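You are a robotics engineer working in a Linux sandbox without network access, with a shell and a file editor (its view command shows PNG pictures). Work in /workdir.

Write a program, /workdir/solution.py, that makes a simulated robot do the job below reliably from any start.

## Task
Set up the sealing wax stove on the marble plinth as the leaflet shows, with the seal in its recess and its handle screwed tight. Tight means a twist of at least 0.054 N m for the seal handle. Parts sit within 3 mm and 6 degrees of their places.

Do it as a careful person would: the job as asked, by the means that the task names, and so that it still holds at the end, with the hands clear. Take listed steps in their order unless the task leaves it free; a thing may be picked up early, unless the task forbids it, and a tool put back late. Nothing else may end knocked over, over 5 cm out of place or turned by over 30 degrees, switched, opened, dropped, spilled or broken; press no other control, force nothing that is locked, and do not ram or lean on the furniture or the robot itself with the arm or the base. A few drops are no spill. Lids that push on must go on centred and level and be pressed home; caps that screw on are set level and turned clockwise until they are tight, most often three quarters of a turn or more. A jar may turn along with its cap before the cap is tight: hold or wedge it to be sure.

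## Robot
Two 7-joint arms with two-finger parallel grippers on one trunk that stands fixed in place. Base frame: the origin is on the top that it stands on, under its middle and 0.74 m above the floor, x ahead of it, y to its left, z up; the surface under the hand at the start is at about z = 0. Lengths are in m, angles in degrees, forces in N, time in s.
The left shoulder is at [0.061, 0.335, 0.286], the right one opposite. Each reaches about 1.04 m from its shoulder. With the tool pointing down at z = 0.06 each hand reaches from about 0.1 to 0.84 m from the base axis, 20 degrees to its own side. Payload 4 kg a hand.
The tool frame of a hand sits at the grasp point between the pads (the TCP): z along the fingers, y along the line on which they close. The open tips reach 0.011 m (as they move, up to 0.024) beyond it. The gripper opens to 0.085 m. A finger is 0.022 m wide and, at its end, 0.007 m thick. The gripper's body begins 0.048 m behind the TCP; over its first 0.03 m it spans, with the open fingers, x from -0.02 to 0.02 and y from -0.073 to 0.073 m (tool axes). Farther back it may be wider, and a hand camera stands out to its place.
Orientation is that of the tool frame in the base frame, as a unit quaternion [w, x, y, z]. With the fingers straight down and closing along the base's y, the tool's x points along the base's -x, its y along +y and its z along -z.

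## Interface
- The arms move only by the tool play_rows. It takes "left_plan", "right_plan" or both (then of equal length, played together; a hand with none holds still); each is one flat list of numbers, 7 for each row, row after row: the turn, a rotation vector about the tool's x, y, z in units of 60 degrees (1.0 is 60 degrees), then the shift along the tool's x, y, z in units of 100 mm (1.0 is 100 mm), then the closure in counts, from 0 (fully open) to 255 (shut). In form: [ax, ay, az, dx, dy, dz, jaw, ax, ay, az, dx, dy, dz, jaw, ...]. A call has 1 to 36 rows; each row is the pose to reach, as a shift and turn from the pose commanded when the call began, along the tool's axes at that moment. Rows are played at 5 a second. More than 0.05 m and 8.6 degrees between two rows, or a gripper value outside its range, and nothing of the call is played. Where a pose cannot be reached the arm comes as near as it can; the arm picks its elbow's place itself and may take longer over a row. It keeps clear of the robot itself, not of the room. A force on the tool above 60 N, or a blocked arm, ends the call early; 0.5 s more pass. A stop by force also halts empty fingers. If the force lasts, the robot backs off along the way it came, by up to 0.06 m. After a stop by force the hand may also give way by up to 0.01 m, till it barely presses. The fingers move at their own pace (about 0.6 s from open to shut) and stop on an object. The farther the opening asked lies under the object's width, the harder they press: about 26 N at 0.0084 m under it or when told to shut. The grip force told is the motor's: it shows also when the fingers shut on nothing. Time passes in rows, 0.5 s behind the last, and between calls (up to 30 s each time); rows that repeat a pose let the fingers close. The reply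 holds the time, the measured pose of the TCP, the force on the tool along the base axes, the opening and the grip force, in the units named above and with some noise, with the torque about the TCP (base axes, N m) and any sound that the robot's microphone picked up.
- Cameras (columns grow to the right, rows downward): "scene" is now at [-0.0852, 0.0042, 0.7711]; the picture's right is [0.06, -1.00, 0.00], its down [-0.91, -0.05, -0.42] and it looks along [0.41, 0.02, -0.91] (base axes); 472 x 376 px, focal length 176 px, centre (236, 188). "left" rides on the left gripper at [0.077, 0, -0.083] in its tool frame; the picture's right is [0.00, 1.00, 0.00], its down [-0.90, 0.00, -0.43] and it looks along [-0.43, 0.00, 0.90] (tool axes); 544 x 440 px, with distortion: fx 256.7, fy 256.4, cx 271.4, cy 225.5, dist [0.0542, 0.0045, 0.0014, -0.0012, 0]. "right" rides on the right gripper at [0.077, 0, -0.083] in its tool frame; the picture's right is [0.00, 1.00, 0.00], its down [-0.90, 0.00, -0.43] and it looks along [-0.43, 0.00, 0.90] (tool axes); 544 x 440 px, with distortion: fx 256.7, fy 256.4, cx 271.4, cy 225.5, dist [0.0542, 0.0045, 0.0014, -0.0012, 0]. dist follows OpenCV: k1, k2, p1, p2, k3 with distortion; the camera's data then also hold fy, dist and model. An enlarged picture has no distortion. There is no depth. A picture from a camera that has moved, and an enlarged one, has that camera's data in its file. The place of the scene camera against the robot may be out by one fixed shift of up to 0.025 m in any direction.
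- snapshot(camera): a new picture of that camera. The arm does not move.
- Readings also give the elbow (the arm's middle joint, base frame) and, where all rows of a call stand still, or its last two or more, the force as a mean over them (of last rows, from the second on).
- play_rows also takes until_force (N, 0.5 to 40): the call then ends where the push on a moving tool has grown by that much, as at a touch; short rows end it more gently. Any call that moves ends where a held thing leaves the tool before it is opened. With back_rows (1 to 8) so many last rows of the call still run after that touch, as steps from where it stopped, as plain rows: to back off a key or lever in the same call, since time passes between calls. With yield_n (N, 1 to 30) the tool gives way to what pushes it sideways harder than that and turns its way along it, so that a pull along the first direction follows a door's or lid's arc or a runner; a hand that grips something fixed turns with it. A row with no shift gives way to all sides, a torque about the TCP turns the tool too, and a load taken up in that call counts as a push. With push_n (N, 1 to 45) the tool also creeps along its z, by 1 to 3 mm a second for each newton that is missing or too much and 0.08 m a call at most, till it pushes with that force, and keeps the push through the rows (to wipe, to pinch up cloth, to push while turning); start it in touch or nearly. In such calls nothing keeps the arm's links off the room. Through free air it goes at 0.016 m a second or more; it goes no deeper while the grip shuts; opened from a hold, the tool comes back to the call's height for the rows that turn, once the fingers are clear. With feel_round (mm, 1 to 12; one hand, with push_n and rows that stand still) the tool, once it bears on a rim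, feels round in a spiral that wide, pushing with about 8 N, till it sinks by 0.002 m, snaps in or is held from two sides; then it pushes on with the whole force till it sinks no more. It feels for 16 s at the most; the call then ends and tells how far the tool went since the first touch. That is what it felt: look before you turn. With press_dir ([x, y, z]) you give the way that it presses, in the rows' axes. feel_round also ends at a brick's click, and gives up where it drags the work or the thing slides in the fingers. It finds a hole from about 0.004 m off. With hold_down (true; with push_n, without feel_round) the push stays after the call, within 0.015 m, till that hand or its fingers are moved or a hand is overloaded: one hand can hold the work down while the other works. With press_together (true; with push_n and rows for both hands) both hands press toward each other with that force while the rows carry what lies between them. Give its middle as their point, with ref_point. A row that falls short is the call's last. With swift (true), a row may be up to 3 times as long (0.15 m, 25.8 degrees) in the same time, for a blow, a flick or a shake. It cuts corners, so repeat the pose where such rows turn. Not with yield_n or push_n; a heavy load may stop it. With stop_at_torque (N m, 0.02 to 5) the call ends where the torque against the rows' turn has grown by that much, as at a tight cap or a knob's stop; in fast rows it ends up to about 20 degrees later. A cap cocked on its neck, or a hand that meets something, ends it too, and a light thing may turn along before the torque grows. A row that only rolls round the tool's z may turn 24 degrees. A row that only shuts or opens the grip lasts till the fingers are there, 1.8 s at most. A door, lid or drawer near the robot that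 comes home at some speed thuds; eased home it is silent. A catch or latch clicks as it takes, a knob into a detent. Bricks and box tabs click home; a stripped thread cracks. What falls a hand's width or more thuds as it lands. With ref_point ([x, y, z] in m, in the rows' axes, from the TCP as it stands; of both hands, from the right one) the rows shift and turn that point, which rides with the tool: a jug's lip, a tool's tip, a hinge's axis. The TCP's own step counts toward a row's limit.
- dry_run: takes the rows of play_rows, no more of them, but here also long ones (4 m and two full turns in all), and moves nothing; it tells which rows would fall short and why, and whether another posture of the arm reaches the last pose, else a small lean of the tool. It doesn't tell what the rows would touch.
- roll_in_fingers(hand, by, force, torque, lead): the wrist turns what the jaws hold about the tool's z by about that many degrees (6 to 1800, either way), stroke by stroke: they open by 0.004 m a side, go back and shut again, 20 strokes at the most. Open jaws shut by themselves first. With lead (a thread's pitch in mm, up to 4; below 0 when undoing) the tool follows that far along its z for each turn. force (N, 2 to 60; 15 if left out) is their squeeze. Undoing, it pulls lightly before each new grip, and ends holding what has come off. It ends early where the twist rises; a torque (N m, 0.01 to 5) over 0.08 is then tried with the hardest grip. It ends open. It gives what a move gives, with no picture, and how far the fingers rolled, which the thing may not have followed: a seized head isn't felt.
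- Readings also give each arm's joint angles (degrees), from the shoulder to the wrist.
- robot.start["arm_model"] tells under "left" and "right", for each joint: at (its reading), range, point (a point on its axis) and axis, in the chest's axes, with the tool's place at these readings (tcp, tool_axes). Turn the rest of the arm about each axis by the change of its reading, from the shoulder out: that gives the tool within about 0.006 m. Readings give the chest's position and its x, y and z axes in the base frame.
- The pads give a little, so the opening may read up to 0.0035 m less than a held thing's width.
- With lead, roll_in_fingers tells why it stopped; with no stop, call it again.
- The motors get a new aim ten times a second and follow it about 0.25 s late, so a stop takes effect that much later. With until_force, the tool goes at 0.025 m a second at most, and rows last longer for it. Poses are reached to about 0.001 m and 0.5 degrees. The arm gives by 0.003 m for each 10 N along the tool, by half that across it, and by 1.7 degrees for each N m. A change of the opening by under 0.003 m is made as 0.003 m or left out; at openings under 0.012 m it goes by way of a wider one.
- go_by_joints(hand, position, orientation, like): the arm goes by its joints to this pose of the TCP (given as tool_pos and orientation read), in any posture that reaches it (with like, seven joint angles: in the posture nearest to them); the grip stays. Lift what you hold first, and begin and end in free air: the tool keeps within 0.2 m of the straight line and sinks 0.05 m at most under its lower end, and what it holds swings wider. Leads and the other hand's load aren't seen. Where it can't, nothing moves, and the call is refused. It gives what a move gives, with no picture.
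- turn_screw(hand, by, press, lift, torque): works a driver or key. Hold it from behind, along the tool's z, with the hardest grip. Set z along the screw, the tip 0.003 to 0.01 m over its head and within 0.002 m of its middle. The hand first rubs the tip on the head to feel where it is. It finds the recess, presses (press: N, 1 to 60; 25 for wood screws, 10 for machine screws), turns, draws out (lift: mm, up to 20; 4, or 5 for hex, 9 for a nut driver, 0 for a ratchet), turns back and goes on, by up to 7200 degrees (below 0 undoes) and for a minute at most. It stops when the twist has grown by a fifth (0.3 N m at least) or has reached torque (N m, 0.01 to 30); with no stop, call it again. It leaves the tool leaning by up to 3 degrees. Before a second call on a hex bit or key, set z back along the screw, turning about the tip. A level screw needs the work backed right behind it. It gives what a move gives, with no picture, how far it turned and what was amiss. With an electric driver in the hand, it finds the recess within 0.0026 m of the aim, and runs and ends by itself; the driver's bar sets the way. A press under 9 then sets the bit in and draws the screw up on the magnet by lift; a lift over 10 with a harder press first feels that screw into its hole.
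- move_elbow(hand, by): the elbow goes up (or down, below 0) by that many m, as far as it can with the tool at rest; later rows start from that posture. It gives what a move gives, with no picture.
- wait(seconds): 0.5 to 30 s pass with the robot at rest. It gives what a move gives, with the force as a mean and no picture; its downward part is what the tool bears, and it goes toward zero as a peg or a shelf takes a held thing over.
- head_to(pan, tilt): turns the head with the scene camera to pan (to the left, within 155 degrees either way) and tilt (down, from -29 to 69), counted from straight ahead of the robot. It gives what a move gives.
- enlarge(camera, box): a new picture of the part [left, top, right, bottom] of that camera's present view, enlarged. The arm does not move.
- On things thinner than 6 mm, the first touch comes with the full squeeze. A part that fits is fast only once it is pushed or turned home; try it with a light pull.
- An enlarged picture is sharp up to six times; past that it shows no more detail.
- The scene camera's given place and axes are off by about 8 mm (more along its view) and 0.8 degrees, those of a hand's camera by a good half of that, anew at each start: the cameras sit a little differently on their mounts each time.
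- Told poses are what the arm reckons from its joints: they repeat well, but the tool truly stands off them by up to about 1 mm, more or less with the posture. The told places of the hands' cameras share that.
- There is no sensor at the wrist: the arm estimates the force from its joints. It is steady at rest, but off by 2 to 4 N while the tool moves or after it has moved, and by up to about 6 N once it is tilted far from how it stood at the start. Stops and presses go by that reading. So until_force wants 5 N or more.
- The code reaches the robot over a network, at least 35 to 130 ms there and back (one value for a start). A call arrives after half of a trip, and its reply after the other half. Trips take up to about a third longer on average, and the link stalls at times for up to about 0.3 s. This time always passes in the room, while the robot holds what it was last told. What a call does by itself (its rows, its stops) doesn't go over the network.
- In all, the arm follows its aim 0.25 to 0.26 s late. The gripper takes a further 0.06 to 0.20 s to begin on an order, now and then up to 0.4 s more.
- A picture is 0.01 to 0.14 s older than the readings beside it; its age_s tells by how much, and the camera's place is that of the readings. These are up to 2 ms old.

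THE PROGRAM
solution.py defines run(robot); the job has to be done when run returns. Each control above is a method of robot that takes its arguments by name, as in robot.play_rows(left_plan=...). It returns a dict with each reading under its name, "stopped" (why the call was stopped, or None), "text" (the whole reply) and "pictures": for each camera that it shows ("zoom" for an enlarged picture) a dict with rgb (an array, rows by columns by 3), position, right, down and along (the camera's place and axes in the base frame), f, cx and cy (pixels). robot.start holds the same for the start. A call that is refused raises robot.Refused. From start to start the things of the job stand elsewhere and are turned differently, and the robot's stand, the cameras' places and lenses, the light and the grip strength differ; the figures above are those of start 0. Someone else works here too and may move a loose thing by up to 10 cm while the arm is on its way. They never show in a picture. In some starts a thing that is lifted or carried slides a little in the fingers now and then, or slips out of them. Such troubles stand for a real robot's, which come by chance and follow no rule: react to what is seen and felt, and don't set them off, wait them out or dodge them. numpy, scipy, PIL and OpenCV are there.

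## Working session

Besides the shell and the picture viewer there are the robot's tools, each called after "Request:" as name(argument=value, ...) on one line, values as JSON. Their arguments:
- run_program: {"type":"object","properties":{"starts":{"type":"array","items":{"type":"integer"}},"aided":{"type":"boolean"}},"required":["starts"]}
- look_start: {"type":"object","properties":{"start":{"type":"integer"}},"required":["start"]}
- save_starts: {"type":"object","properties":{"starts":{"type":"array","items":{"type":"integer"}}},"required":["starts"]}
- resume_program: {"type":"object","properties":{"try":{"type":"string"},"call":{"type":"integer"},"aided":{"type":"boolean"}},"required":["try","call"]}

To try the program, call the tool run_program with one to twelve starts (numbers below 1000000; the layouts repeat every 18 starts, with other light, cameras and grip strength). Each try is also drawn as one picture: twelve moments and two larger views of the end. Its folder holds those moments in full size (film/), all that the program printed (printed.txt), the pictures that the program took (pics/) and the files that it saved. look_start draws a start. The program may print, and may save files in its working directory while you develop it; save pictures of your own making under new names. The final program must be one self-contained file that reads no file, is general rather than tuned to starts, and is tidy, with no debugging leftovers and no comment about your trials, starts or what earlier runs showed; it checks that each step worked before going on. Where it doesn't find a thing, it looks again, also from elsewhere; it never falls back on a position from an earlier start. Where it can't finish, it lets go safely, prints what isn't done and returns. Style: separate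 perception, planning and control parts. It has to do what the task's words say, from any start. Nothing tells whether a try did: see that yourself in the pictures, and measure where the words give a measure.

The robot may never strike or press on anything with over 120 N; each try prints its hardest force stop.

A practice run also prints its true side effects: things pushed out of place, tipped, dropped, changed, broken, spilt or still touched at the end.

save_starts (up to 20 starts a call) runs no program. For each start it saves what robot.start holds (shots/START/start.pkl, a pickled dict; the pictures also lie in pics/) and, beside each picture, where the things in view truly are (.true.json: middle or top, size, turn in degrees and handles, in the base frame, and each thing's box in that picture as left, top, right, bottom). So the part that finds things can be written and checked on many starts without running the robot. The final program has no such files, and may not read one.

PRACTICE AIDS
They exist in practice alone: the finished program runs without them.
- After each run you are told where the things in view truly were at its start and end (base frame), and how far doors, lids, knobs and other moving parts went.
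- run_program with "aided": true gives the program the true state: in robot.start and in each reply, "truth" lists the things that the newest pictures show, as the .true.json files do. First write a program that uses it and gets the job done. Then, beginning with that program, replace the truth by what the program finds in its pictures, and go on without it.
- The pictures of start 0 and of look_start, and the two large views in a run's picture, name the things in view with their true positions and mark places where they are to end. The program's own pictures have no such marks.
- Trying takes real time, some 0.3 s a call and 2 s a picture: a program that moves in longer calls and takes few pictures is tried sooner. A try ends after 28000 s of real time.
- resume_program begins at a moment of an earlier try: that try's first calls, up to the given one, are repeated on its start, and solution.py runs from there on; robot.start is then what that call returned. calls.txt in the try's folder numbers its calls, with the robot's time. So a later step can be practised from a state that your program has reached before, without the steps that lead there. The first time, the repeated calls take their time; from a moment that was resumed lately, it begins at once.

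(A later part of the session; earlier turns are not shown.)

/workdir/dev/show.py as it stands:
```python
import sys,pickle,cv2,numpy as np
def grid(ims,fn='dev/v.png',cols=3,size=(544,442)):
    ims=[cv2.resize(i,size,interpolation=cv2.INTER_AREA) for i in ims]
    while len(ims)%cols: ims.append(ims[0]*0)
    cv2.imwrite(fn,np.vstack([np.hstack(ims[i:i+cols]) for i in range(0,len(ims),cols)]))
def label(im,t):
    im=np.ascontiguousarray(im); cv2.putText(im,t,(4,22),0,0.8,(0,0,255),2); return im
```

```bash
cd /workdir && cat src/30_planning.py
```

```text
# ======================================================================================
# Planning: what the arms reach, how to hold a part, where to put it, and the way there
# ======================================================================================

SHOULDERS = {"left": np.array([0.061, 0.335, 0.286]), "right": np.array([0.061, -0.335, 0.286])}
TABLE_HALVES = {"left": np.array([0.20, 0.16, 0.0]), "right": np.array([0.20, -0.21, 0.0])}
UPPER_ARM, FOREARM, WRIST_TO_TOOL = 0.421, 0.3144, 0.3095
FINGER_PLAY = 9  # mm that the jaws open wider than a part
STAND_OFF = at(0, 0, -70)  # where the hand waits before a grasp and after it
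ROW_SHIFT, ROW_TURN = 0.04, 8.0

TRUNK = Shape("trunk", [Round(DARK, [(0, 45), (800, 45)]), Block(DARK, (300, 200, 800), at(-130, 0, 400))]
              + [Round(WHITE, [(0, 50), (340, 50)], shift(shoulder * [1, 1, 0])) for shoulder in SHOULDERS.values()])

# The pads close on point, where the part is width wide; their tips reach one of bites beyond it
# and one of offsets to the side (all mm).
Hold = namedtuple("Hold", "point width bites offsets", defaults=[(0,)])
# The holds are in order of preference. The part sinks by depth (mm) into its seat, with the tool
# leaning by lean at most. Between two grasps it can be set down on the board at any of tilts.
Handling = namedtuple("Handling", "holds depth lean tilts")
HANDLING = {
    TEA_LIGHT: Handling([Hold((0, 0, 8), 38, (6, 1, -1))], 5, 15, (0, 15, 90)),
    PILLAR: Handling([Hold((0, 0, 45), 12, (10, 4), (0, 6, -6))], 9, 62, (90,)),
    PLATE: Handling([Hold((0, 0, 4), 58, (7, 2))], 9, 15, (0,)),
    SPOON: Handling([Hold((-58, 0, 8.7), 12, (6, 3.5))], 9, 25, (0,)),
    HEAD: Handling([Hold((0, 0, 7), 24, (5, 2, -1))], 6, 15, (0, 15, 30, 90, 125)),
    HANDLE: Handling([Hold((0, 0, 57), 29, (10, 6), (0, 5, -5)), Hold((0, 0, 7), 19, (6, 4), (0, 5, -5))], 4, 3, (0, 84)),
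}

Posture = namedtuple("Posture", "stretch elbow forward bend roll")
Grip = namedtuple("Grip", "pose width")  # the tool's pose in the part's frame, and the part's width in mm
Transfer = namedtuple("Transfer", "side grip goal")


def lean_of(tools):
    return angle_between(tools[..., :3, 2], -Z)


def raised(pose, height):
    return shift(height * Z) @ pose


def posture(side, tools):
    """How the arm stands for these tool poses with its elbow up.

    forward is the upper arm's lean, bend the wrist's, and roll the last joint's reading.
    """
    along_tool = tools[..., :3, 2]
    line = tools[..., :3, 3] - WRIST_TO_TOOL * along_tool - SHOULDERS[side]
    stretch, along = length(line), unit(line)
    hinge = unit(np.cross(Z, along))
    to_elbow = ((UPPER_ARM ** 2 - FOREARM ** 2 + stretch ** 2) / (2 * stretch))[..., None]
    elbow = to_elbow * along + np.sqrt(np.maximum(UPPER_ARM ** 2 - to_elbow ** 2, 0)) * np.cross(along, hinge)
    wrist_axis = unit(np.cross(line - elbow, along_tool) + 1e-6 * hinge)
    wrist_axis *= np.where((wrist_axis * hinge).sum(-1) < 0, -1, 1)[..., None]
    roll = np.arctan2(*((tools[..., :3, 0] * axis).sum(-1) for axis in (wrist_axis, np.cross(along_tool, wrist_axis))))
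    return Posture(stretch, elbow + SHOULDERS[side], 90 - angle_between(elbow, np.cross(hinge, Z)),
                   angle_between(line - elbow, along_tool), np.degrees(roll) * -np.sign(SHOULDERS[side][1]))


def strain(side, tools, roll_before=0.0):
    """The cost of standing at these tool poses: it grows towards the arm's limits and is infinite past them."""
    stretch, elbow, forward, bend, roll = posture(side, tools)
    from_mast = np.cross(unit((elbow - SHOULDERS[side]) * [1, 1, 0]), SHOULDERS[side])[..., 2]
    from_mast = np.where(elbow[..., 1] / SHOULDERS[side][1] < 0.6, abs(from_mast), 1)
    cost = (lean_of(tools) / 40) ** 2 + ((roll - roll_before) / 200) ** 2
    for value, easy, limit in ((stretch, 0.30, 0.254), (stretch, 0.55, 0.70), (forward, 10, -15),
                               (bend, 90, 112), (abs(roll), 105, 168), (from_mast, 0.16, 0.10)):
        share = np.maximum((value - easy) / (limit - easy), 0)
        cost += np.where(share > 1, np.inf, 2 * share ** 2)
    return cost


def hand_points(tool, gap_mm):
    """Points on the hand, and the margin that each wants: the farther from the tips, the more."""
    skin = hand(gap_mm).skin
    return carry(tool, skin), 0.06 * (skin[:, 2].max() - skin[:, 2])


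def obstacles(scene, *left_out):
    fixed = [scene.board, scene.leaflet_room()] if scene.board else []
    return [Thing(TRUNK, np.eye(4))] + fixed + scene.others(*left_out)


def clearance(things, points, margins=0.0):
    """How far the points stay from the table and the things, beyond their margins."""
    margins = np.broadcast_to(margins, len(points))
    least = (points[:, 2] - margins).min()
    for thing in things:
        near = length(points - thing.middle) - thing.shape.radius - margins < least
        if near.any():
            least = min(least, (thing.distance(points[near]) - margins[near]).min())
    return least


def crowding(things, tool, width):
    """The cost of coming to this pose and closing the hand there: infinite where it would touch something."""
    least = np.inf
    for pose, gap_mm in ((tool, width + FINGER_PLAY), (tool, width), (tool @ STAND_OFF, width + FINGER_PLAY)):
        least = min(least, clearance(things, *hand_points(pose, gap_mm)))
        if least < 0.5 * MM:
            return np.inf
    return 2 * np.exp((0.5 - least / MM) / 1.5)


def grasps(thing):
    """The grips in which the thing can be taken from above, and their costs."""
    order, up = thing.shape.order, thing.pose[2, :3]
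    first = unit(np.cross(up, Z)) if order == 0 and abs(up[2]) < 0.95 else Y
    frames = []
    for spin in range(0, 360, {0: 15, 1: 180, 4: 90}[order]):
        closing = carry(turn(Z, spin), first)
        if abs(closing @ up) < 0.5:
            down = unit(closing * (closing @ up) - up)
            frames.append(np.eye(4))
            frames[-1][:3, :3] = np.c_[np.cross(closing, down), closing, down]
    grips, costs = [], []
    for rank, hold in enumerate(HANDLING[thing.shape].holds):
        for lean, bite, offset in product(range(-60, 61, 10), hold.bites, hold.offsets):
            approach = turn(Y, lean) @ at(offset, 0, bite - tip_reach(hold.width * MM) / MM)
            grips += [Grip(pose, hold.width) for pose in at(*hold.point) @ np.reshape(frames, (-1, 4, 4)) @ approach]
            costs += [2 * rank + 0.08 * (hold.bites[0] - bite) + 0.05 * abs(offset)] * len(frames)
    behind_fingers = [max(0, -carry(inverse(grip.pose), thing.shape.middle)[0]) for grip in grips]
    return grips, np.array(costs) + 40 * np.array(behind_fingers)


@dataclass
class Goals:
    """Poses to bring a part to, their costs, and how far the tool may lean there."""
    poses: np.ndarray
    costs: np.ndarray
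    lean: float = 70.0


def seat_goals(shape, seat):
    poses = np.array([seat @ turn(Z, spin) for spin in range(0, 360, 360 // shape.order if shape.order else 15)])
    return Goals(poses, np.zeros(len(poses)), HANDLING[shape].lean)


def open_places(scene, thing, count=5):
    """Places on the board with room all round for the hand, near the thing and the plinth."""
    grid = product(span(-0.10, 0.06, 0.02), span(-0.36, 0.36, 0.02), [BOARD_TOP + 8 * MM])
    places = carry(scene.board.pose, np.array(list(grid)))
    others = scene.others(thing)
    room = np.min([other.distance(places) for other in others], 0) - thing.shape.radius
    tools = np.array([shift(place + 0.06 * Z) @ turn(X, 180) for place in places])
    costs = np.minimum(*(strain(side, tools) for side in SHOULDERS)) + np.exp((0.04 - room) / 0.012)
    for anchor in [thing] + [other for other in others if other.shape is PLINTH]:
        costs += 2 * length(places - anchor.middle)
    chosen = []
    for k in np.argsort(costs):
        if len(chosen) < count and room[k] > 0.012 and all(length(places[k] - place) > 0.07 for place, _ in chosen):
            chosen.append((places[k], costs[k]))
    return chosen


def regrasp_strain(pose):
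    """How hard it is to come at a lying thing from between above and its top, so as to set it upright."""
    slanted = shift(pose[:3, 3]) @ turn(*aligning(Z, Z + pose[:3, 2]))
    tools = np.array([slanted @ turn(Z, heading(pose[:3, 2]) + yaw) @ turn(X, 180) for yaw in (0, 180)])
    return min(6, *(strain(side, tools).min() for side in SHOULDERS))


def staging_goals(scene, thing):
    """Poses on the open board in which the thing can wait for another grasp; the more upright the better."""
    axis, tilt = aligning(Z, thing.pose[:3, 2])
    poses, costs = [], []
    for (place, cost), new_tilt in product(open_places(scene, thing), HANDLING[thing.shape].tilts):
        if new_tilt < tilt + 14:
            rest = Thing(thing.shape, turn(axis, new_tilt - tilt) @ thing.pose)
            rest.pose = shift([*-rest.middle[:2], BOARD_TOP - rest.bottom]) @ rest.pose
            for yaw in range(0, 360, 30):
                poses.append(shift(place * [1, 1, 0]) @ turn(Z, yaw) @ rest.pose)
                costs.append(cost + new_tilt / 8 + (regrasp_strain(poses[-1]) if new_tilt > 45 else 0))
    return Goals(np.reshape(poses, (-1, 4, 4)), np.array(costs))


@lru_cache(maxsize=None)
def hand_corners(gap_mm):
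    skin = hand(gap_mm).skin
    return skin[ConvexHull(skin).vertices].astype(np.float32)


def transfers(scene, thing, goals, tools, held=None):
    """Ways to bring the thing to one of the goals, the best first.

    tools maps each arm that may do it to its present pose; held is the grip if it has the thing already.
    """
    things, known = obstacles(scene, thing), {}
    grips, grip_costs = ([held], 0) if held else grasps(thing)
    if not grips or not len(goals.poses):
        return

    def stance(side, poses, roll_before):
        return (strain(side, poses, roll_before) + strain(side, poses @ STAND_OFF, roll_before)) / 2

    def crowded(tool, width):
        key = (width, *np.round(tool[:3] * [50, 50, 50, 2000]).ravel())
        if key not in known:
            known[key] = crowding(things, tool, width)
        return known[key]

    poses = np.array([grip.pose for grip in grips])
    picks, puts = thing.pose @ poses, goals.poses[:, None] @ poses
    possible = np.nonzero(lean_of(puts) <= goals.lean)
    lowest = (puts[possible][:, 2, :3].astype(np.float32) @ hand_corners(grips[0].width).T).min(1)
    possible = tuple(index[lowest + puts[possible][:, 2, 3] > BOARD_TOP] for index in possible)
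    costs = np.full((len(tools), *puts.shape[:2]), np.inf)
    for k, (side, tool) in enumerate(tools.items()):
        costs[k][possible] = stance(side, puts[possible], posture(side, picks).roll[possible[1]])
        costs[k] += goals.costs[:, None] + grip_costs + effort(picks, puts) / 2
        if not held:
            costs[k] += stance(side, picks, posture(side, tool).roll) + effort(tool, picks)
    pick_checked, put_checked = np.full(len(grips), bool(held)), np.zeros(puts.shape[:2], bool)
    while len(known) < 2000:
        arm, goal, grasp = np.unravel_index(costs.argmin(), costs.shape)
        width = grips[grasp].width
        if np.isinf(costs[arm, goal, grasp]):
            return
        if not pick_checked[grasp]:
            fits = thing.distance(hand_points(picks[grasp], width + FINGER_PLAY)[0]).min() > 2 * MM
            costs[:, :, grasp] += crowded(picks[grasp], width) if fits else np.inf
            pick_checked[grasp] = True
        elif not put_checked[goal, grasp]:
            costs[:, goal, grasp] += crowded(puts[goal, grasp], width)
            put_checked[goal, grasp] = True
        else:
            yield Transfer(list(tools)[arm], grips[grasp], goals.poses[goal])
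            alike = effort(puts[goal, grasp], puts) if held else effort(picks[grasp], picks)
            costs[arm] = np.where(alike < 0.05, np.inf, costs[arm])


def effort(a, b):
    """A rough cost of moving the tool between two poses."""
    cosine = ((a[..., :3, :3] * b[..., :3, :3]).sum((-1, -2)) - 1) / 2
    return np.arccos(np.clip(cosine, -1, 1)) / 6 + length(a[..., :3, 3] - b[..., :3, 3])


def apart(a, b):
    """The distance and the angle between two poses."""
    return length(a[:3, 3] - b[:3, 3]), length(rotation_vector(inverse(a) @ b))


def line(start, end, step=ROW_SHIFT):
    """The poses of a straight move, one for each row."""
    distance, angle = apart(start, end)
    turning = rotation_vector(inverse(start) @ end)
    count = max(1, int(np.ceil(max(distance / step, angle / ROW_TURN))))
    return [shift((end - start)[:3, 3] * share) @ start @ turn(turning, share)
            for share in np.arange(1, count + 1) / count]


def swing(side, start, end, roll, bulge, haste):
    """The poses of a move round the arm's base, turning the way that keeps the last joint off its stops.

    The wrist's way bulges outward by bulge. With haste 1 the hand turns early, with -1 late.
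    """
    base = SHOULDERS[side] * [1, 1, 0]

    def polar(pose):
        axis, lean = aligning(-Z, pose[:3, 2])
        wrist = pose[:3, 3] - WRIST_TO_TOOL * pose[:3, 2] - base
        yaw = heading((turn(axis, -lean) @ pose)[:3, 0])
        return np.r_[length(wrist[:2]), heading(wrist), pose[2, 3], yaw, axis * lean]

    def pose_at(change, share):
        hump = share * (1 - share)
        radius, azimuth, z = (first + change * share)[:3]
        yaw, *lean = (first + change * (share + haste * hump))[3:]
        pose = turn(lean) @ turn(Z, yaw) @ turn(X, 180)
        wrist = base + carry(turn(Z, azimuth), (radius + 4 * bulge * hump) * X)
        return shift((wrist + WRIST_TO_TOOL * pose[:3, 2]) * [1, 1, 0] + z * Z) @ pose

    def last_roll(change):
        rolls = np.unwrap(posture(side, np.array([pose_at(change, share) for share in shares])).roll, period=360)
        return abs(rolls[-1] + 360 * np.round((roll - rolls[0]) / 360))

    first, shares = polar(start), np.linspace(0, 1, 25)
    change = polar(end) - first
    change[3] = wrap(change[3])
    change = min((change + 360 * laps * np.eye(7)[3] for laps in (0, 1, -1)), key=last_roll)
    rough = [pose_at(change, share) for share in shares]
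    rows = np.cumsum([0] + [max(np.divide(apart(a, b), [ROW_SHIFT, ROW_TURN])) for a, b in zip(rough, rough[1:])])
    return [pose_at(change, share) for share in np.interp(span(0, rows[-1], 1), rows, shares)[1:]]


def routes(side, start, end, roll, things, gap_mm, load):
    """Low ways from start to end that keep the hand, and the points of its load, clear of the things."""
    def room(tool):
        points, margins = hand_points(tool, gap_mm)
        return clearance(things, np.vstack([points[::3], carry(tool, load)]), np.r_[margins[::3], np.zeros(len(load))])

    if effort(start, end) < 0.04:
        yield line(start, end)
    for bulge, haste in product((0, 0.08), (0, -1, 1)):
        for height in min(start[2, 3], end[2, 3]) + np.arange(0, 0.22, 0.025):
            above_start, above_end = (raised(pose, max(0, height - pose[2, 3])) for pose in (start, end))
            across, wanted = swing(side, above_start, above_end, roll, bulge, haste), 18 * MM
            if height > max(start[2, 3], end[2, 3]) + 0.05:
                wanted = min(wanted, room(above_start) - MM, room(above_end) - MM)
            if across and all(room(tool) > wanted for tool in [above_start] + across):
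                up = line(start, above_start) + [above_start] if height > start[2, 3] + MM else []
                down = [above_end] + line(above_end, end) if height > end[2, 3] + MM else []
                if posture(side, np.array(across)).stretch.min() > 0.248:
                    yield up + across + down
                    break


def vantage(point, height, yaw=0.0, lean=0.0):
    """The tool pose that puts the camera so high, looking at point from the side given by yaw."""
    tool = turn(Z, yaw) @ turn(Y, lean) @ turn(X, 180)
    camera = tool @ CAMERA_MOUNT
    eye = point + camera[:3, 2] * (height - point[2]) / camera[2, 2]
    return shift(eye - camera[:3, 3]) @ tool


def vantages(sides, point, height, yaws, leans):
    """For each yaw that can be had, the arm and the tool pose that look at point most easily."""
    for yaw in yaws:
        side, tool = min(((side, vantage(point, height, yaw, lean)) for side, lean in product(sides, leans)),
                         key=lambda option: strain(*option))
        if np.isfinite(strain(side, tool)):
            yield side, tool


def lookouts(sides, point):
    """Where to search the table from: over the point first, then over both halves, from one side after another."""
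    aims = [point * [1, 1, 0]] + sorted(TABLE_HALVES.values(), key=lambda aim: length(aim - point))
    for yaw, aim in product((0, 90, -90, 180), aims):
        yield from vantages(sides, aim, 0.40, [yaw], (-12, 7))


def parking(side):
    outward = np.sign(SHOULDERS[side][1])
    return shift([0.30, 0.58 * outward, 0.22]) @ turn(Z, 30 * outward) @ turn(X, 180)
```

```bash
cd /workdir && cat src/40_control.py dev/hooks.py dev/build.py
```

```text
# ======================================================================================
# Control: moving the arms, holding things, and taking pictures
# ======================================================================================

WIDE_OPEN = 85  # mm
TOUCH = 8  # N
WIDE_BOX, FINGER_BOX = [50, 0, 494, 359], [121, 196, 421, 439]


class Trouble(Exception):
    """A step has gone wrong, and may be tried again."""


class Refusal(Trouble):
    """The robot wouldn't take a call."""


class Slipped(Trouble):
    """What a hand held is no longer in it."""


class Arm:
    """One arm with its hand and camera. It shares the latest readings with the other arm."""

    def __init__(self, robot, side, readings):
        self.robot, self.side, self.readings = robot, side, readings
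        self.camera = Camera(CAMERA_MOUNT)
        self.opening = WIDE_OPEN  # what the jaws are told, in mm
        self.load, self.grip = None, None
        self.at_rest = True

    def reading(self, name):
        return self.readings[f"{self.side}_{name}"]

    @property
    def pose(self):
        w, *vector = self.reading("orientation")
        return shift(self.reading("tool_pos")) @ turn(Rotation.from_quat([*vector, w]).as_rotvec(degrees=True))

    @property
    def gap(self):
        return self.reading("finger_gap")

    def call(self, control, **arguments):
        try:
            reply = getattr(self.robot, control)(**arguments)
        except self.robot.Refused as refusal:
            raise Refusal(f"{control} was refused: {refusal}") from refusal
        self.readings.update(reply)
        return reply

    def act(self, control, **arguments):
        """Makes a call that moves the arm, keeps track of its load, and tells why it was stopped, if it was."""
        stopped = self.call(control, **arguments)["stopped"]
        self.at_rest = False
        if self.load:
            self.load.pose = self.pose @ inverse(self.grip.pose)
            if not self.holds(self.grip.width):
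                self.load = None
                raise Slipped("it is no longer in the fingers")
        return stopped

    def holds(self, width):
        return -4.5 < self.gap / MM - width < 2.5

    def rows(self, poses):
        """The poses as the plan of a call that begins now."""
        into, rows, turning = inverse(self.pose), [], np.zeros(3)
        for pose in poses:
            short = rotation_vector(into @ pose)
            turning = min((short, short - 360 * unit(short)), key=lambda way: length(way - turning))
            rows += [*turning / 60, *(into @ pose)[:3, 3] / 0.1, 255 * (1 - self.opening / 85.5)]
        return {f"{self.side}_plan": [float(value) for value in rows]}

    def reaches(self, poses):
        return "every row is in reach" in self.call("dry_run", **self.rows(poses[::-1][::1 + len(poses) // 36][::-1]))

    def follow(self, poses, **options):
        for first in range(0, len(poses), 36):
            if stopped := self.act("play_rows", **self.rows(poses[first:first + 36]), **options):
                return stopped
        return None

    def move(self, poses):
        stopped = self.follow(poses)
        distance, angle = apart(self.pose, poses[-1])
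        if stopped or distance > 6 * MM or angle > 4:
            raise Trouble(f"the {self.side} hand fell short of its aim ({stopped})")

    def move_to(self, target):
        self.move(line(self.pose, target))

    def creep(self, via, target, step, tolerance):
        """Goes by way of via to the target, but stops at a touch. Tells whether it came within tolerance."""
        poses = line(self.pose, via) + [via] + line(via, target, step)
        for _ in range(2):
            self.follow(poses, until_force=TOUCH)
            if apart(self.pose, target)[0] < tolerance:
                return True
            poses = line(self.pose, target, 2 * MM)
        return False

    def feel_way_in(self):
        """Feels round for the opening on whose rim the load bears, and pushes it down into it."""
        down = [float(value) for value in -self.pose[2, :3]]
        self.act("play_rows", **self.rows([self.pose] * 3), push_n=11, feel_round=4, press_dir=down)

    def set_jaws(self, opening):
        self.opening = opening
        self.act("play_rows", **self.rows([self.pose] * 2))
        self.at_rest = True

    def raise_elbow(self):
        sag = posture(self.side, self.pose).elbow[2] - self.reading("elbow")[2]
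        if sag > 0.025:
            with suppress(Refusal):
                self.act("move_elbow", hand=self.side, by=float(sag))

    def picture(self, box):
        if not self.at_rest:
            self.set_jaws(self.opening)
        return self.call("enlarge", camera=self.side, box=[float(value) for value in box])["pictures"]["zoom"]

    def view(self, box):
        picture = self.picture(box)
        return View(picture, self.camera, self.pose, self.gap)

    def look(self, point, radius):
        """An enlarged view of a ball about point; a wide one if that is out of sight."""
        return self.view(self.camera.box(self.pose, point, radius) or WIDE_BOX)


class Arms:
    """Both arms in the scene. While one works, the other waits at its side of the table."""

    def __init__(self, robot, scene):
        readings = dict(robot.start)
        self.scene, self.by_side = scene, {side: Arm(robot, side, readings) for side in SHOULDERS}

    def __iter__(self):
        return iter(self.by_side.values())

    def other(self, arm):
        return next(other for other in self if other is not arm)

    def travel(self, arm, target, opening=None, then=()):
        """Takes a hand to the target, if there is a clear way and the poses in then are in reach from there."""
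        other, opening = self.other(arm), arm.opening if opening is None else opening
        things = obstacles(self.scene, arm.load) + [Thing(hand(round(other.gap / MM)), other.pose)]
        load = carry(inverse(arm.grip.pose), arm.load.shape.skin[::4]) if arm.load else np.zeros((0, 3))
        gap_mm = arm.grip.width if arm.load else min(arm.opening, opening)
        for path in islice(routes(arm.side, arm.pose, target, arm.reading("joint angles")[6], things, gap_mm, load), 4):
            if arm.reaches(path + list(then)):
                arm.opening = min(arm.opening, opening)
                arm.move(path)
                arm.raise_elbow()
                arm.opening = opening
                return True
        return False

    def park(self, arm):
        if apart(arm.pose, parking(arm.side))[0] > 0.03 and not self.travel(arm, parking(arm.side)):
            raise Trouble(f"the {arm.side} arm finds no way to its side")

    def take_turn(self, side):
        arm = self.by_side[side]
        self.park(self.other(arm))
        return arm


# ---------------------------------------------------------------- development hooks
import pickle as _pickle, time as _time, traceback as _tb
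_LOG, _TRACE, _ST = [], [], dict(depth=0, t=0.0, truth=[], fits=[], pics=0)
_NAMES = {'plinth': 'marble plinth', 'pillar': 'brass pillar', 'plate': 'stove plate', 'spoon': 'melting spoon', 'seal head': 'square seal head'}
_SHORT_ROLL = __SHORT_ROLL__
def _say(text):
    _TRACE.append(f"{_ST['t']:6.1f} c{len(_LOG):<3d} p{_ST['pics']:<3d}" + ' ' * _ST['depth'] + text)
def _r(v, n=1): return str([round(float(x), n) for x in np.ravel(v)]).replace(' ', '')
class _Recorder:
    def __init__(s, robot): s._r, s.start, s.Refused = robot, robot.start, robot.Refused
    def __getattr__(s, name):
        def call(**kw):
            if name == 'roll_in_fingers' and _SHORT_ROLL: kw['by'] = 100
            try: r = getattr(s._r, name)(**kw)
            except s.Refused as e:
                _LOG.append((name, kw, str(e))); _say(f'REFUSED {name} {e}'); raise
            k = dict(r)
            if k.get('pictures'): k['pictures'] = {n: {a: b for a, b in p.items() if a != 'rgb'} for n, p in k['pictures'].items()}
            _ST['pics'] += name == 'enlarge'
            _LOG.append((name, kw, k)); _ST['t'] = r.get('time_s', _ST['t']); _ST['truth'] = r.get('truth', _ST['truth'])
            if name == 'dry_run' and 'every row is in reach' not in r: _say('DRY ' + r['text'][:230].replace('\n', ' '))
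            if r.get('stopped') and 'changed by as much' not in r['stopped']: _say(f"STOP {name} {r['stopped'][:150]}")
            for key in r:
                if 'sound' in key or 'heard' in key: _say(f'SOUND {key} {r[key]}')
            if name == 'roll_in_fingers': _say(f"rolled {r.get('fingers rolled')} strokes {r.get('strokes')}")
            if name == 'move_elbow': _say(f"elbow {kw}")
            return r
        return call
def _truth(thing):
    c = [t for t in _ST['truth'] if t['name'] == _NAMES.get(thing.shape.name, thing.shape.name)]
    if not c: return ''
    t = min(c, key=lambda t: length(np.array(t['centre']) - thing.middle))
    return f" err{_r((thing.middle - t['centre']) / MM)} tilt {angle_between(thing.pose[:3, 2], Z):.0f}/{t['tilt']}"
def _delta(shape, a, b):
    return f"d{_r((carry(b, shape.middle) - carry(a, shape.middle)) / MM)} r{_r(rotation_vector(b @ inverse(a)))}"
def _name(a): return a.shape.name if isinstance(a, Thing) else a.side if isinstance(a, Arm) else None
def _wrap(cls, name, after=None, before=None, enter=False):
    f = getattr(cls, name)
    def g(self, *a, **k):
        head = name + '(' + ','.join(filter(None, map(_name, a))) + ')'
        pre = before(self, *a, **k) if before else None
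        if enter: _say(head)
        _ST['depth'] += enter; t0 = _time.process_time()
        try: r = f(self, *a, **k)
        except Trouble as e:
            if not getattr(e, 'told', 0): _say(f'{head} TROUBLE {e}'); e.told = 1
            raise
        finally: _ST['depth'] -= enter
        if after: _say(f'{head} {after(self, r, pre, *a, **k)}' + (f' cpu{_time.process_time() - t0:.1f}' if _time.process_time() - t0 > 1.5 else ''))
        return r
    setattr(cls, name, g)
_fit, _calibrate = fit, calibrate
def fit(*a, **k):
    r = _fit(*a, **k); _ST['fits'] = _ST['fits'][-3:] + [r]; return r
def calibrate(*a):
    r = _calibrate(*a); d = inverse(CAMERA_MOUNT) @ r[0]; _say(f'calibrate {_r(d[:3, 3] / MM)} {_r(rotation_vector(d), 2)} {r[1]:.2f}'); return r
def _pd(side, T):
    p = posture(side, T); return f"{_r(T[:3, 3] / MM, 0)} lean{lean_of(T):.0f} d{p.stretch:.2f} f{p.forward:.0f} b{p.bend:.0f} r{p.roll:.0f}"
_wrap(Scene, 'find_board', lambda s, r, p, *a: f'{r:.2f} {_r(s.board.pose[:3, 3] / MM)}')
_wrap(Watcher, 'accept', lambda s, r, p, th, found, views: f"{'ok' if r else 'NO'} s{_r(found.support, 2)} " + (_delta(th.shape, p, found.pose) if p is not None else _r(carry(found.pose, th.shape.middle) / MM)) + _truth(Thing(th.shape, found.pose)),
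      lambda s, th, *a: th.pose.copy() if th in s.scene.things else None)
_wrap(Watcher, 'sight_load', lambda s, r, p, arm, *a, **k: f"s{_r([f.support[0] for f in _ST['fits'][-2:]], 2)} {_delta(arm.load.shape, p, arm.load.pose)} loose {_delta(arm.load.shape, p, _ST['fits'][-1].pose)} gap{arm.gap / MM:.1f}" + _truth(arm.load), lambda s, arm, *a, **k: arm.load.pose.copy())
_wrap(Watcher, 'is_seated', lambda s, r, p, part: f"{'ok' if r else 'NO'} s{_r(_ST['fits'][-1].support, 2)} {_delta(part.shape, s.plinth.pose @ p, _ST['fits'][-1].pose)}" + _truth(part), lambda s, part: s.seated[part])
_wrap(Arms, 'travel', lambda s, r, p, arm, target, *a, **k: f"{'ok' if r else 'NO'} {_pd(arm.side, target)} q{_r(arm.reading('joint angles'), 0)}")
_wrap(Arm, 'creep', lambda s, r, p, via, target, *a: f"{'ok' if r else 'NO'} left{_r((s.pose - target)[:3, 3] / MM)}")
_wrap(Arm, 'feel_way_in', lambda s, r, p: f"went{_r((s.pose - p)[:3, 3] / MM)}", lambda s: s.pose)
for _n in ('search', 'identify', 'locate'): _wrap(Watcher, _n, enter=True)
for _n in ('install', 'fetch', 'insert', 'set_down', 'screw_in', 'withdraw'): _wrap(Builder, _n, enter=True)
_run = run
def run(robot):
    start = {k: v for k, v in robot.start.items() if k != 'pictures'}
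    try: _run(_Recorder(robot))
    except Exception: _say(_tb.format_exc()); print(_tb.format_exc()[-600:])
    finally:
        _say(f'END cpu {_time.process_time():.0f}')
        if type(robot).__name__ != 'Replay':
            _pickle.dump((start, _LOG), open('log.pkl', 'wb')); open('trace.txt', 'w').write('\n'.join(_TRACE) + '\n')
import sys,glob
mode=sys.argv[1] if len(sys.argv)>1 else 'dev'
s=''.join(open(f).read() for f in sorted(glob.glob('/workdir/src/*.py')))
if mode!='final': s+=open('/workdir/dev/hooks.py').read().replace('__SHORT_ROLL__',str(mode=='short'))
open('/workdir/solution.py','w').write(s); compile(s,'solution.py','exec'); print(mode,len(s.splitlines()),'lines')
```

```bash
cd /workdir && cat src/50_job.py; cat dev/replay.py dev/sheet.py
```

```text
# ======================================================================================
# The job: finding the parts, and setting them in their seats in the leaflet's order
# ======================================================================================

# Each part with its seat in the plinth's frame.
LEAFLET_STEPS = [(TEA_LIGHT, at(RING_X, 0, 24))] + [(PILLAR, at(RING_X + x, y, 15)) for x, y in CORNERS]
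LEAFLET_STEPS += [(PLATE, at(RING_X, 0, 72)), (SPOON, at(RING_X, 0, 80)),
                  (HEAD, at(RECESS_X, 0, 18)), (HANDLE, at(RECESS_X, 0, 41))]
SCREWED_HOME = at(RECESS_X, 0, 36)
THREAD_PITCH, TIGHT = 1.25, 0.15  # mm, N m
LIFT, HOVER = 45 * MM, 35 * MM


class Watcher:
    """Keeps the scene true to what the hand cameras see."""

    def __init__(self, arms, scene):
        self.arms, self.scene = arms, scene
        self.plinth, self.seated = Thing(PLINTH, np.eye(4)), {}

    def survey(self, parts):
        """Looks over the table with both hands, and finds the board, the plinth and the parts."""
        wide = self.find_board()
        pillars = [part for part in parts if part.shape is PILLAR]
        for pillar, holder in zip(pillars, self.scene.things[:4]):
            self.confirm(pillar, holder.pose @ at(0, 0, 3), wide, self.scene.settle)
        order = [PILLAR, PLINTH, PLATE, TEA_LIGHT, SPOON, HANDLE, HEAD]
        for thing in sorted([self.plinth] + parts, key=lambda thing: order.index(thing.shape)):
            if thing not in self.scene.things and not self.identify(thing, wide):
                thing.pose = self.scene.board.pose

    def find_board(self):
        """Calibrates the cameras and places the board; gives each arm's wide view."""
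        pad_pictures = {arm: [arm.picture(FINGER_BOX)] for arm in self.arms}
        for offset in np.array([(0, 0, 0), (0.04, -0.05, 0), (0.04, 0.05, 0)]):
            wide = {}
            for arm in sorted(self.arms, key=lambda arm: abs(arm.pose[1, 3])):
                self.arms.travel(arm, vantage(TABLE_HALVES[arm.side] + offset, 0.43, lean=7))
            for arm in self.arms:
                picture = arm.picture(WIDE_BOX)
                pad_pictures[arm].append(arm.picture(FINGER_BOX))
                nominal = Camera(CAMERA_MOUNT, board_blue(picture["rgb"]))
                mount, _ = max((calibrate(pads, nominal, arm.gap) for pads in pad_pictures[arm]), key=lambda c: c[1])
                arm.camera = Camera(mount, nominal.blue)
                wide[arm] = View(picture, arm.camera, arm.pose, arm.gap)
            if self.scene.find_board(list(wide.values())) > 0.4:
                return wide
        self.scene.board = None
        raise Trouble("the board isn't to be seen")

    def accept(self, thing, found, views):
        """Records a fit if the views bear it out, for which less will do where the thing was expected."""
        expected = thing in self.scene.things and effort(thing.pose, found.pose) < 0.012
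        if not self.scene.is_real(thing.shape, found, self.scene.others(thing, *self.riders(thing)), expected):
            return False
        self.scene.record(thing, found.pose, views)
        for part, place in self.seated.items():
            part.pose = self.plinth.pose @ place
        return True

    def riders(self, thing):
        return list(self.seated) if thing is self.plinth else []

    def confirm(self, thing, rough, arms, method):
        """Whether the thing is near a rough pose, by an enlarged view from the nearest of the arms."""
        middle, radius = carry(rough, thing.shape.middle), thing.shape.radius + 20 * MM
        for arm in sorted(arms, key=lambda arm: length(arm.pose[:3, 3] - middle)):
            if box := arm.camera.box(arm.pose, middle, radius):
                view = arm.view(box)
                if self.accept(thing, method(thing.shape, rough, [view], self.scene.others(thing)), [view]):
                    return True
        return False

    def identify(self, thing, wide):
        """Whether the thing is at one of the places that look like it in the arms' wide views."""
        others = self.scene.others(thing, *self.riders(thing))
        spots = self.scene.spot(thing.shape, list(wide.values()), others)
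        return any(self.confirm(thing, rough, wide, self.scene.recognise) for _, rough in spots[:4])

    def search(self, thing):
        """Looks for a thing that isn't where it was, from one lookout after another."""
        free = [arm.side for arm in self.arms if not arm.load]
        for side, tool in lookouts(free, thing.middle):
            arm = self.arms.take_turn(side)
            if self.arms.travel(arm, tool, WIDE_OPEN):
                arm.set_jaws(WIDE_OPEN)
                if self.identify(thing, {arm: arm.view(WIDE_BOX)}):
                    return
        raise Trouble(f"the {thing.shape.name} isn't to be seen")

    def lose(self, thing):
        self.scene.things = self.scene.others(thing)

    def know(self, thing):
        if thing not in self.scene.things:
            self.search(thing)

    def locate(self, arm, part):
        """Places a part exactly, from close by."""
        view, others = arm.look(part.middle, part.shape.radius + 25 * MM), self.scene.others(part)
        found = self.scene.settle(part.shape, part.pose, [view], others)
        if part.shape is HEAD or found.support[0] < 0.62:
            found = self.scene.recognise(part.shape, part.pose, part.views[:1] + [view], others)
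            if part.views and min(found.support) < 0.4:
                found = self.scene.recognise(part.shape, part.pose, [view], others)
        if self.accept(part, found, [view]):
            return
        self.lose(part)
        if not self.identify(part, {arm: arm.view(WIDE_BOX)}):
            raise Trouble("it is no longer where it was")

    def sight_plinth(self, arm, view):
        """Places the plinth exactly from a close view."""
        found = self.scene.settle(PLINTH, self.plinth.pose, [view], self.scene.others(self.plinth))
        if not self.accept(self.plinth, found, [view]):
            self.lose(self.plinth)
            self.identify(self.plinth, {arm: arm.view(WIDE_BOX)})
            raise Trouble("the plinth is no longer where it was")

    def sight_load(self, arm, view, resting=False):
        """Finds how the load sits in the fingers."""
        part, others = arm.load, self.scene.others(arm.load)
        axes = turn(Z, heading(arm.pose[:3, 1]) - 90)[:3, :3]
        firm = (2, 0.5, 0.3, 0.5, 0.5, 0.5) if resting else (0.2, 0.2, 0.2, 0.2, 0.2, 0.2)
        found = fit(part.shape, part.pose, [view], firm, 0, others, axes)
        slid = fit(part.shape, part.pose, [view], (2, 0.5, 5, 2, 12, 2), 8 * MM, others, axes)
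        part.pose = (slid if slid.support[0] > found.support[0] + 0.12 else found).pose
        arm.grip = arm.grip._replace(pose=inverse(part.pose) @ arm.pose)

    def observers(self, point):
        """Gives an arm that sees the point from close by, and then one from each other side in turn."""
        yield from [arm for arm in self.arms if length(arm.pose[:3, 3] - point) < 0.14]
        for side, tool in vantages(SHOULDERS, point, point[2] + 0.19, (90, -90, 0, 180), (0, 15)):
            arm = self.arms.take_turn(side)
            if self.arms.travel(arm, tool, WIDE_OPEN):
                yield arm

    def is_seated(self, part):
        """Whether a part shows in its seat, at the first look or the second. If not, it counts as loose again."""
        views, others = [], self.scene.others(part)
        for arm in islice(self.observers(part.middle), 2):
            views.append(arm.look(part.middle, part.shape.radius + 35 * MM))
            self.sight_plinth(arm, views[-1])
            found = fit(part.shape, part.pose, views[-1:], (2, 2, 1, 4, 4, 4), 5 * MM, others)
            axes = slice(0 if part.shape.order else 2, 3)
            turned = angle_between(found.pose[:3, axes].T, part.pose[:3, axes].T).max()
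            off = length(carry(found.pose, part.shape.middle) - part.middle)
            if found.support[0] > 0.3 and off < 2 * MM and turned < 4.5:
                return True
        del self.seated[part]
        if views:
            self.scene.record(part, fit(part.shape, part.pose, views, (6, 6, 6, 12, 12, 12), 8 * MM, others).pose, views)
        return False


class Builder:
    """Carries the steps out, checks each, and tries again where one has gone wrong."""

    def __init__(self, robot):
        self.scene = Scene()
        self.arms = Arms(robot, self.scene)
        self.watcher = Watcher(self.arms, self.scene)
        self.plinth, self.seated = self.watcher.plinth, self.watcher.seated
        self.steps = {Thing(shape, np.eye(4)): place for shape, place in LEAFLET_STEPS}
        self.bad_picks, self.misses = [], 0

    def build(self):
        self.watcher.survey(list(self.steps))
        for part, place in self.steps.items():
            self.install(part, place)

    def install(self, part, place):
        self.bad_picks, self.misses = [], 0
        for _ in range(14):
            try:
                self.watcher.know(self.plinth)
                if part not in self.seated:
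                    self.bring(part, place)
                if part in self.seated and self.watcher.is_seated(part):
                    return
            except Trouble as trouble:
                print(f"{part.shape.name}: {trouble}")
                if isinstance(trouble, Slipped):
                    self.watcher.lose(part)
        self.seated.pop(part, None)
        raise Trouble(f"the {part.shape.name} won't go into its seat")

    def bring(self, part, place):
        """One try at the seat. A part that is held badly for it, or has missed it twice, is set down instead."""
        arm = next((arm for arm in self.arms if arm.load), None) or self.fetch(part, place)
        place = self.carry_to_seat(arm, place) if self.misses < 2 else None
        if place is None:
            self.set_down(arm)
            return
        self.misses += 1
        if self.insert(arm, place):
            width, arm.load = arm.grip.width, None
            self.seated[part] = place
            if part.shape is HANDLE:
                self.screw_in(arm, part)
            part.pose = self.plinth.pose @ self.seated[part]
            self.let_go(arm, width)

    def plans(self, part, place, arms):
        """Transfers of a lying part: to its seat, or else to where it can be taken anew."""
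        tools = {arm.side: arm.pose for arm in arms}
        for goals in (lambda: seat_goals(part.shape, self.plinth.pose @ place), lambda: staging_goals(self.scene, part)):
            untried = (transfer for transfer in transfers(self.scene, part, goals(), tools) if not any(
                side == transfer.side and effort(pick, part.pose @ transfer.grip.pose) < 0.05 for side, pick in self.bad_picks))
            yield from islice(untried, 5)

    def fetch(self, part, place):
        """Goes to the part, looks at it from close by, and lifts it. Gives the arm that has it."""
        self.watcher.know(part)
        looked_from = None
        for _ in range(5):
            for side, grip, _ in self.plans(part, place, self.arms):
                arm, pick = self.arms.take_turn(side), part.pose @ grip.pose
                if looked_from == side and effort(arm.pose, pick @ STAND_OFF) < 0.06:
                    self.pick(arm, part, grip)
                    return arm
                if self.arms.travel(arm, pick @ STAND_OFF, grip.width + FINGER_PLAY, then=[pick]):
                    self.watcher.locate(arm, part)
                    looked_from = side
                    break
                self.bad_picks.append((side, pick))
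            else:
                break
        raise Trouble("no hand can get at it")

    def pick(self, arm, part, grip):
        pick, arm.opening = part.pose @ grip.pose, grip.width + FINGER_PLAY
        arrived = arm.creep(pick @ at(0, 0, -55), pick, 10 * MM, 2 * MM)
        if arrived:
            arm.set_jaws(0)
        if not arrived or not arm.holds(grip.width):
            self.bad_picks.append((arm.side, pick))
            self.let_go(arm, grip.width)
            raise Trouble("the fingers didn't get hold of it")
        arm.load, arm.grip = part, grip._replace(pose=inverse(part.pose) @ arm.pose)
        self.watcher.sight_load(arm, arm.look(part.middle, part.shape.radius + 12 * MM), resting=True)
        arm.move_to(raised(arm.pose, LIFT))

    def let_go(self, arm, width):
        arm.load = None
        arm.set_jaws(width + FINGER_PLAY)
        arm.move_to(arm.pose @ STAND_OFF)

    def carry_to(self, arm, goals, height):
        """Carries the load to so high above the best of the goals that it can get to, and gives that one."""
        self.arms.take_turn(arm.side)
        for transfer in islice(transfers(self.scene, arm.load, goals, {arm.side: arm.pose}, arm.grip), 4):
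            put = transfer.goal @ arm.grip.pose
            if self.arms.travel(arm, raised(put, height), then=[put]):
                return transfer.goal
        return None

    def carry_to_seat(self, arm, place):
        goal = self.carry_to(arm, seat_goals(arm.load.shape, self.plinth.pose @ place), HOVER)
        return None if goal is None else inverse(self.plinth.pose) @ goal

    def aim(self, arm, place):
        """The tool pose that seats the load, by a look at both it and the plinth."""
        part = arm.load
        between = (part.middle + carry(self.plinth.pose, place[:3, 3] * [1, 1, 0] + PLINTH_TOP * MM * Z)) / 2
        view = arm.look(between, max(55 * MM, part.shape.radius + 25 * MM))
        self.watcher.sight_load(arm, view)
        self.watcher.sight_plinth(arm, view)
        return self.plinth.pose @ place @ arm.grip.pose

    def insert(self, arm, place):
        """Lowers the load into its seat from above it; tells whether it went in."""
        depth = HANDLING[arm.load.shape].depth * MM
        put = self.aim(arm, place)
        if effort(raised(put, HOVER), arm.pose) > 0.03:
            raise Trouble("it or the plinth has shifted")
        if arm.creep(raised(put, HOVER), raised(put, depth + 7 * MM), 10 * MM, 2 * MM):
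            put = self.aim(arm, place)
            if arm.creep(raised(put, depth + 6 * MM), raised(put, -3 * MM), 2 * MM, 3 * MM + depth / 2):
                return True
            arm.feel_way_in()
            if arm.pose[2, 3] - put[2, 3] < depth / 2:
                return True
        arm.move_to(raised(put, HOVER))
        return False

    def set_down(self, arm):
        """Sets the load down on the open board, to take it anew."""
        part = arm.load
        goal = self.carry_to(arm, staging_goals(self.scene, part), HOVER)
        if goal is None:
            raise Trouble("there is no room to set it down")
        self.watcher.sight_load(arm, arm.look(part.middle, part.shape.radius + 12 * MM))
        landing = raised(arm.pose, BOARD_TOP - part.bottom)
        arm.creep(arm.pose, raised(landing, 8 * MM), 10 * MM, 2 * MM)
        arm.creep(arm.pose, raised(landing, -8 * MM), 2 * MM, 14 * MM)
        self.let_go(arm, arm.grip.width)
        part.views, self.bad_picks, self.misses = [], [], 0
        self.watcher.locate(arm, part)

    def screw_in(self, arm, handle):
        for _ in range(3):
            if arm.act("roll_in_fingers", hand=arm.side, by=1800, lead=THREAD_PITCH, force=15, torque=TIGHT):
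                break
        self.seated[handle] = SCREWED_HOME

    def withdraw(self):
        """Lays down whatever is still held, and takes both hands clear."""
        for arm in self.arms:
            with suppress(Trouble):
                if arm.load:
                    self.set_down(arm)
        for arm in self.arms:
            with suppress(Trouble):
                self.arms.park(arm)


def run(robot):
    builder = Builder(robot)
    try:
        builder.build()
    except Trouble as trouble:
        print(f"Stopped: {trouble}")
    builder.withdraw()
    missing = [part.shape.name for part in builder.steps if part not in builder.seated]
    print(f"Not in place: {', '.join(missing)}" if missing else "The stove is set up and the seal's handle is tight.")
"""python dev/replay.py RUN [src]: runs the program of that try (or the present sources) on its recorded replies"""
import sys,glob,pickle,cv2,types,numpy as np
class Done(BaseException): pass
class Replay:
    replay=1
    class Refused(Exception): pass
    def __init__(s,run,stop=None):
        s.start,s.log=pickle.load(open(f'/workdir/runs/{run}/log.pkl','rb')); s.k=0; s.p=0; s.stop=stop
        s.pics=sorted(glob.glob(f'/workdir/runs/{run}/pics/*_zoom.png'))
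    def __getattr__(s,name):
        def call(**kw):
            if s.k>=len(s.log) or s.k==s.stop: raise Done('end')
            n,k,r=s.log[s.k]; s.k+=1
            if n!=name: raise Done(f'call {s.k}: recorded {n}, asked {name}')
            if isinstance(r,str): raise s.Refused(r)
            r=dict(r)
            if n=='enlarge':
                r['pictures']={'zoom':dict(r['pictures']['zoom'],rgb=cv2.imread(s.pics[s.p])[...,::-1].copy())}; s.p+=1
            return r
        return call
def module(run=None):
    m=types.ModuleType('sol'); sys.modules['sol']=m
    if run: exec(compile(open(f'/workdir/runs/{run}/solution.py').read(),'solution.py','exec'),m.__dict__)
    else:
        for f in sorted(glob.glob('/workdir/src/*.py'))+['/workdir/dev/hooks.py']: exec(compile(open(f).read().replace('__SHORT_ROLL__','False'),f,'exec'),m.__dict__)
    return m
def play(m,run,stop=None):
    try: m.run(Replay(run,stop))
    except Done as e: print('replay ended:',e)
if __name__=='__main__':
    m=module(None if len(sys.argv)>2 else sys.argv[1]); play(m,sys.argv[1]); print('\n'.join(m._TRACE))
"""python dev/sheet.py RUN first last: the enlargements first..last (counted from 1)"""
import sys,glob,cv2
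from show import *
fs=sorted(glob.glob(f'/workdir/runs/{sys.argv[1]}/pics/*_zoom.png'))
ks=[int(a) for a in sys.argv[2].split(',')] if ',' in sys.argv[2] else range(int(sys.argv[2]),min(int(sys.argv[3]),len(fs))+1)
ims=[label(cv2.imread(fs[k-1]),str(k)) for k in ks]
grid(ims,'/workdir/dev/v.png',cols=4 if len(ims)>6 else 3,size=(400,325) if len(ims)>6 else (544,442))
```

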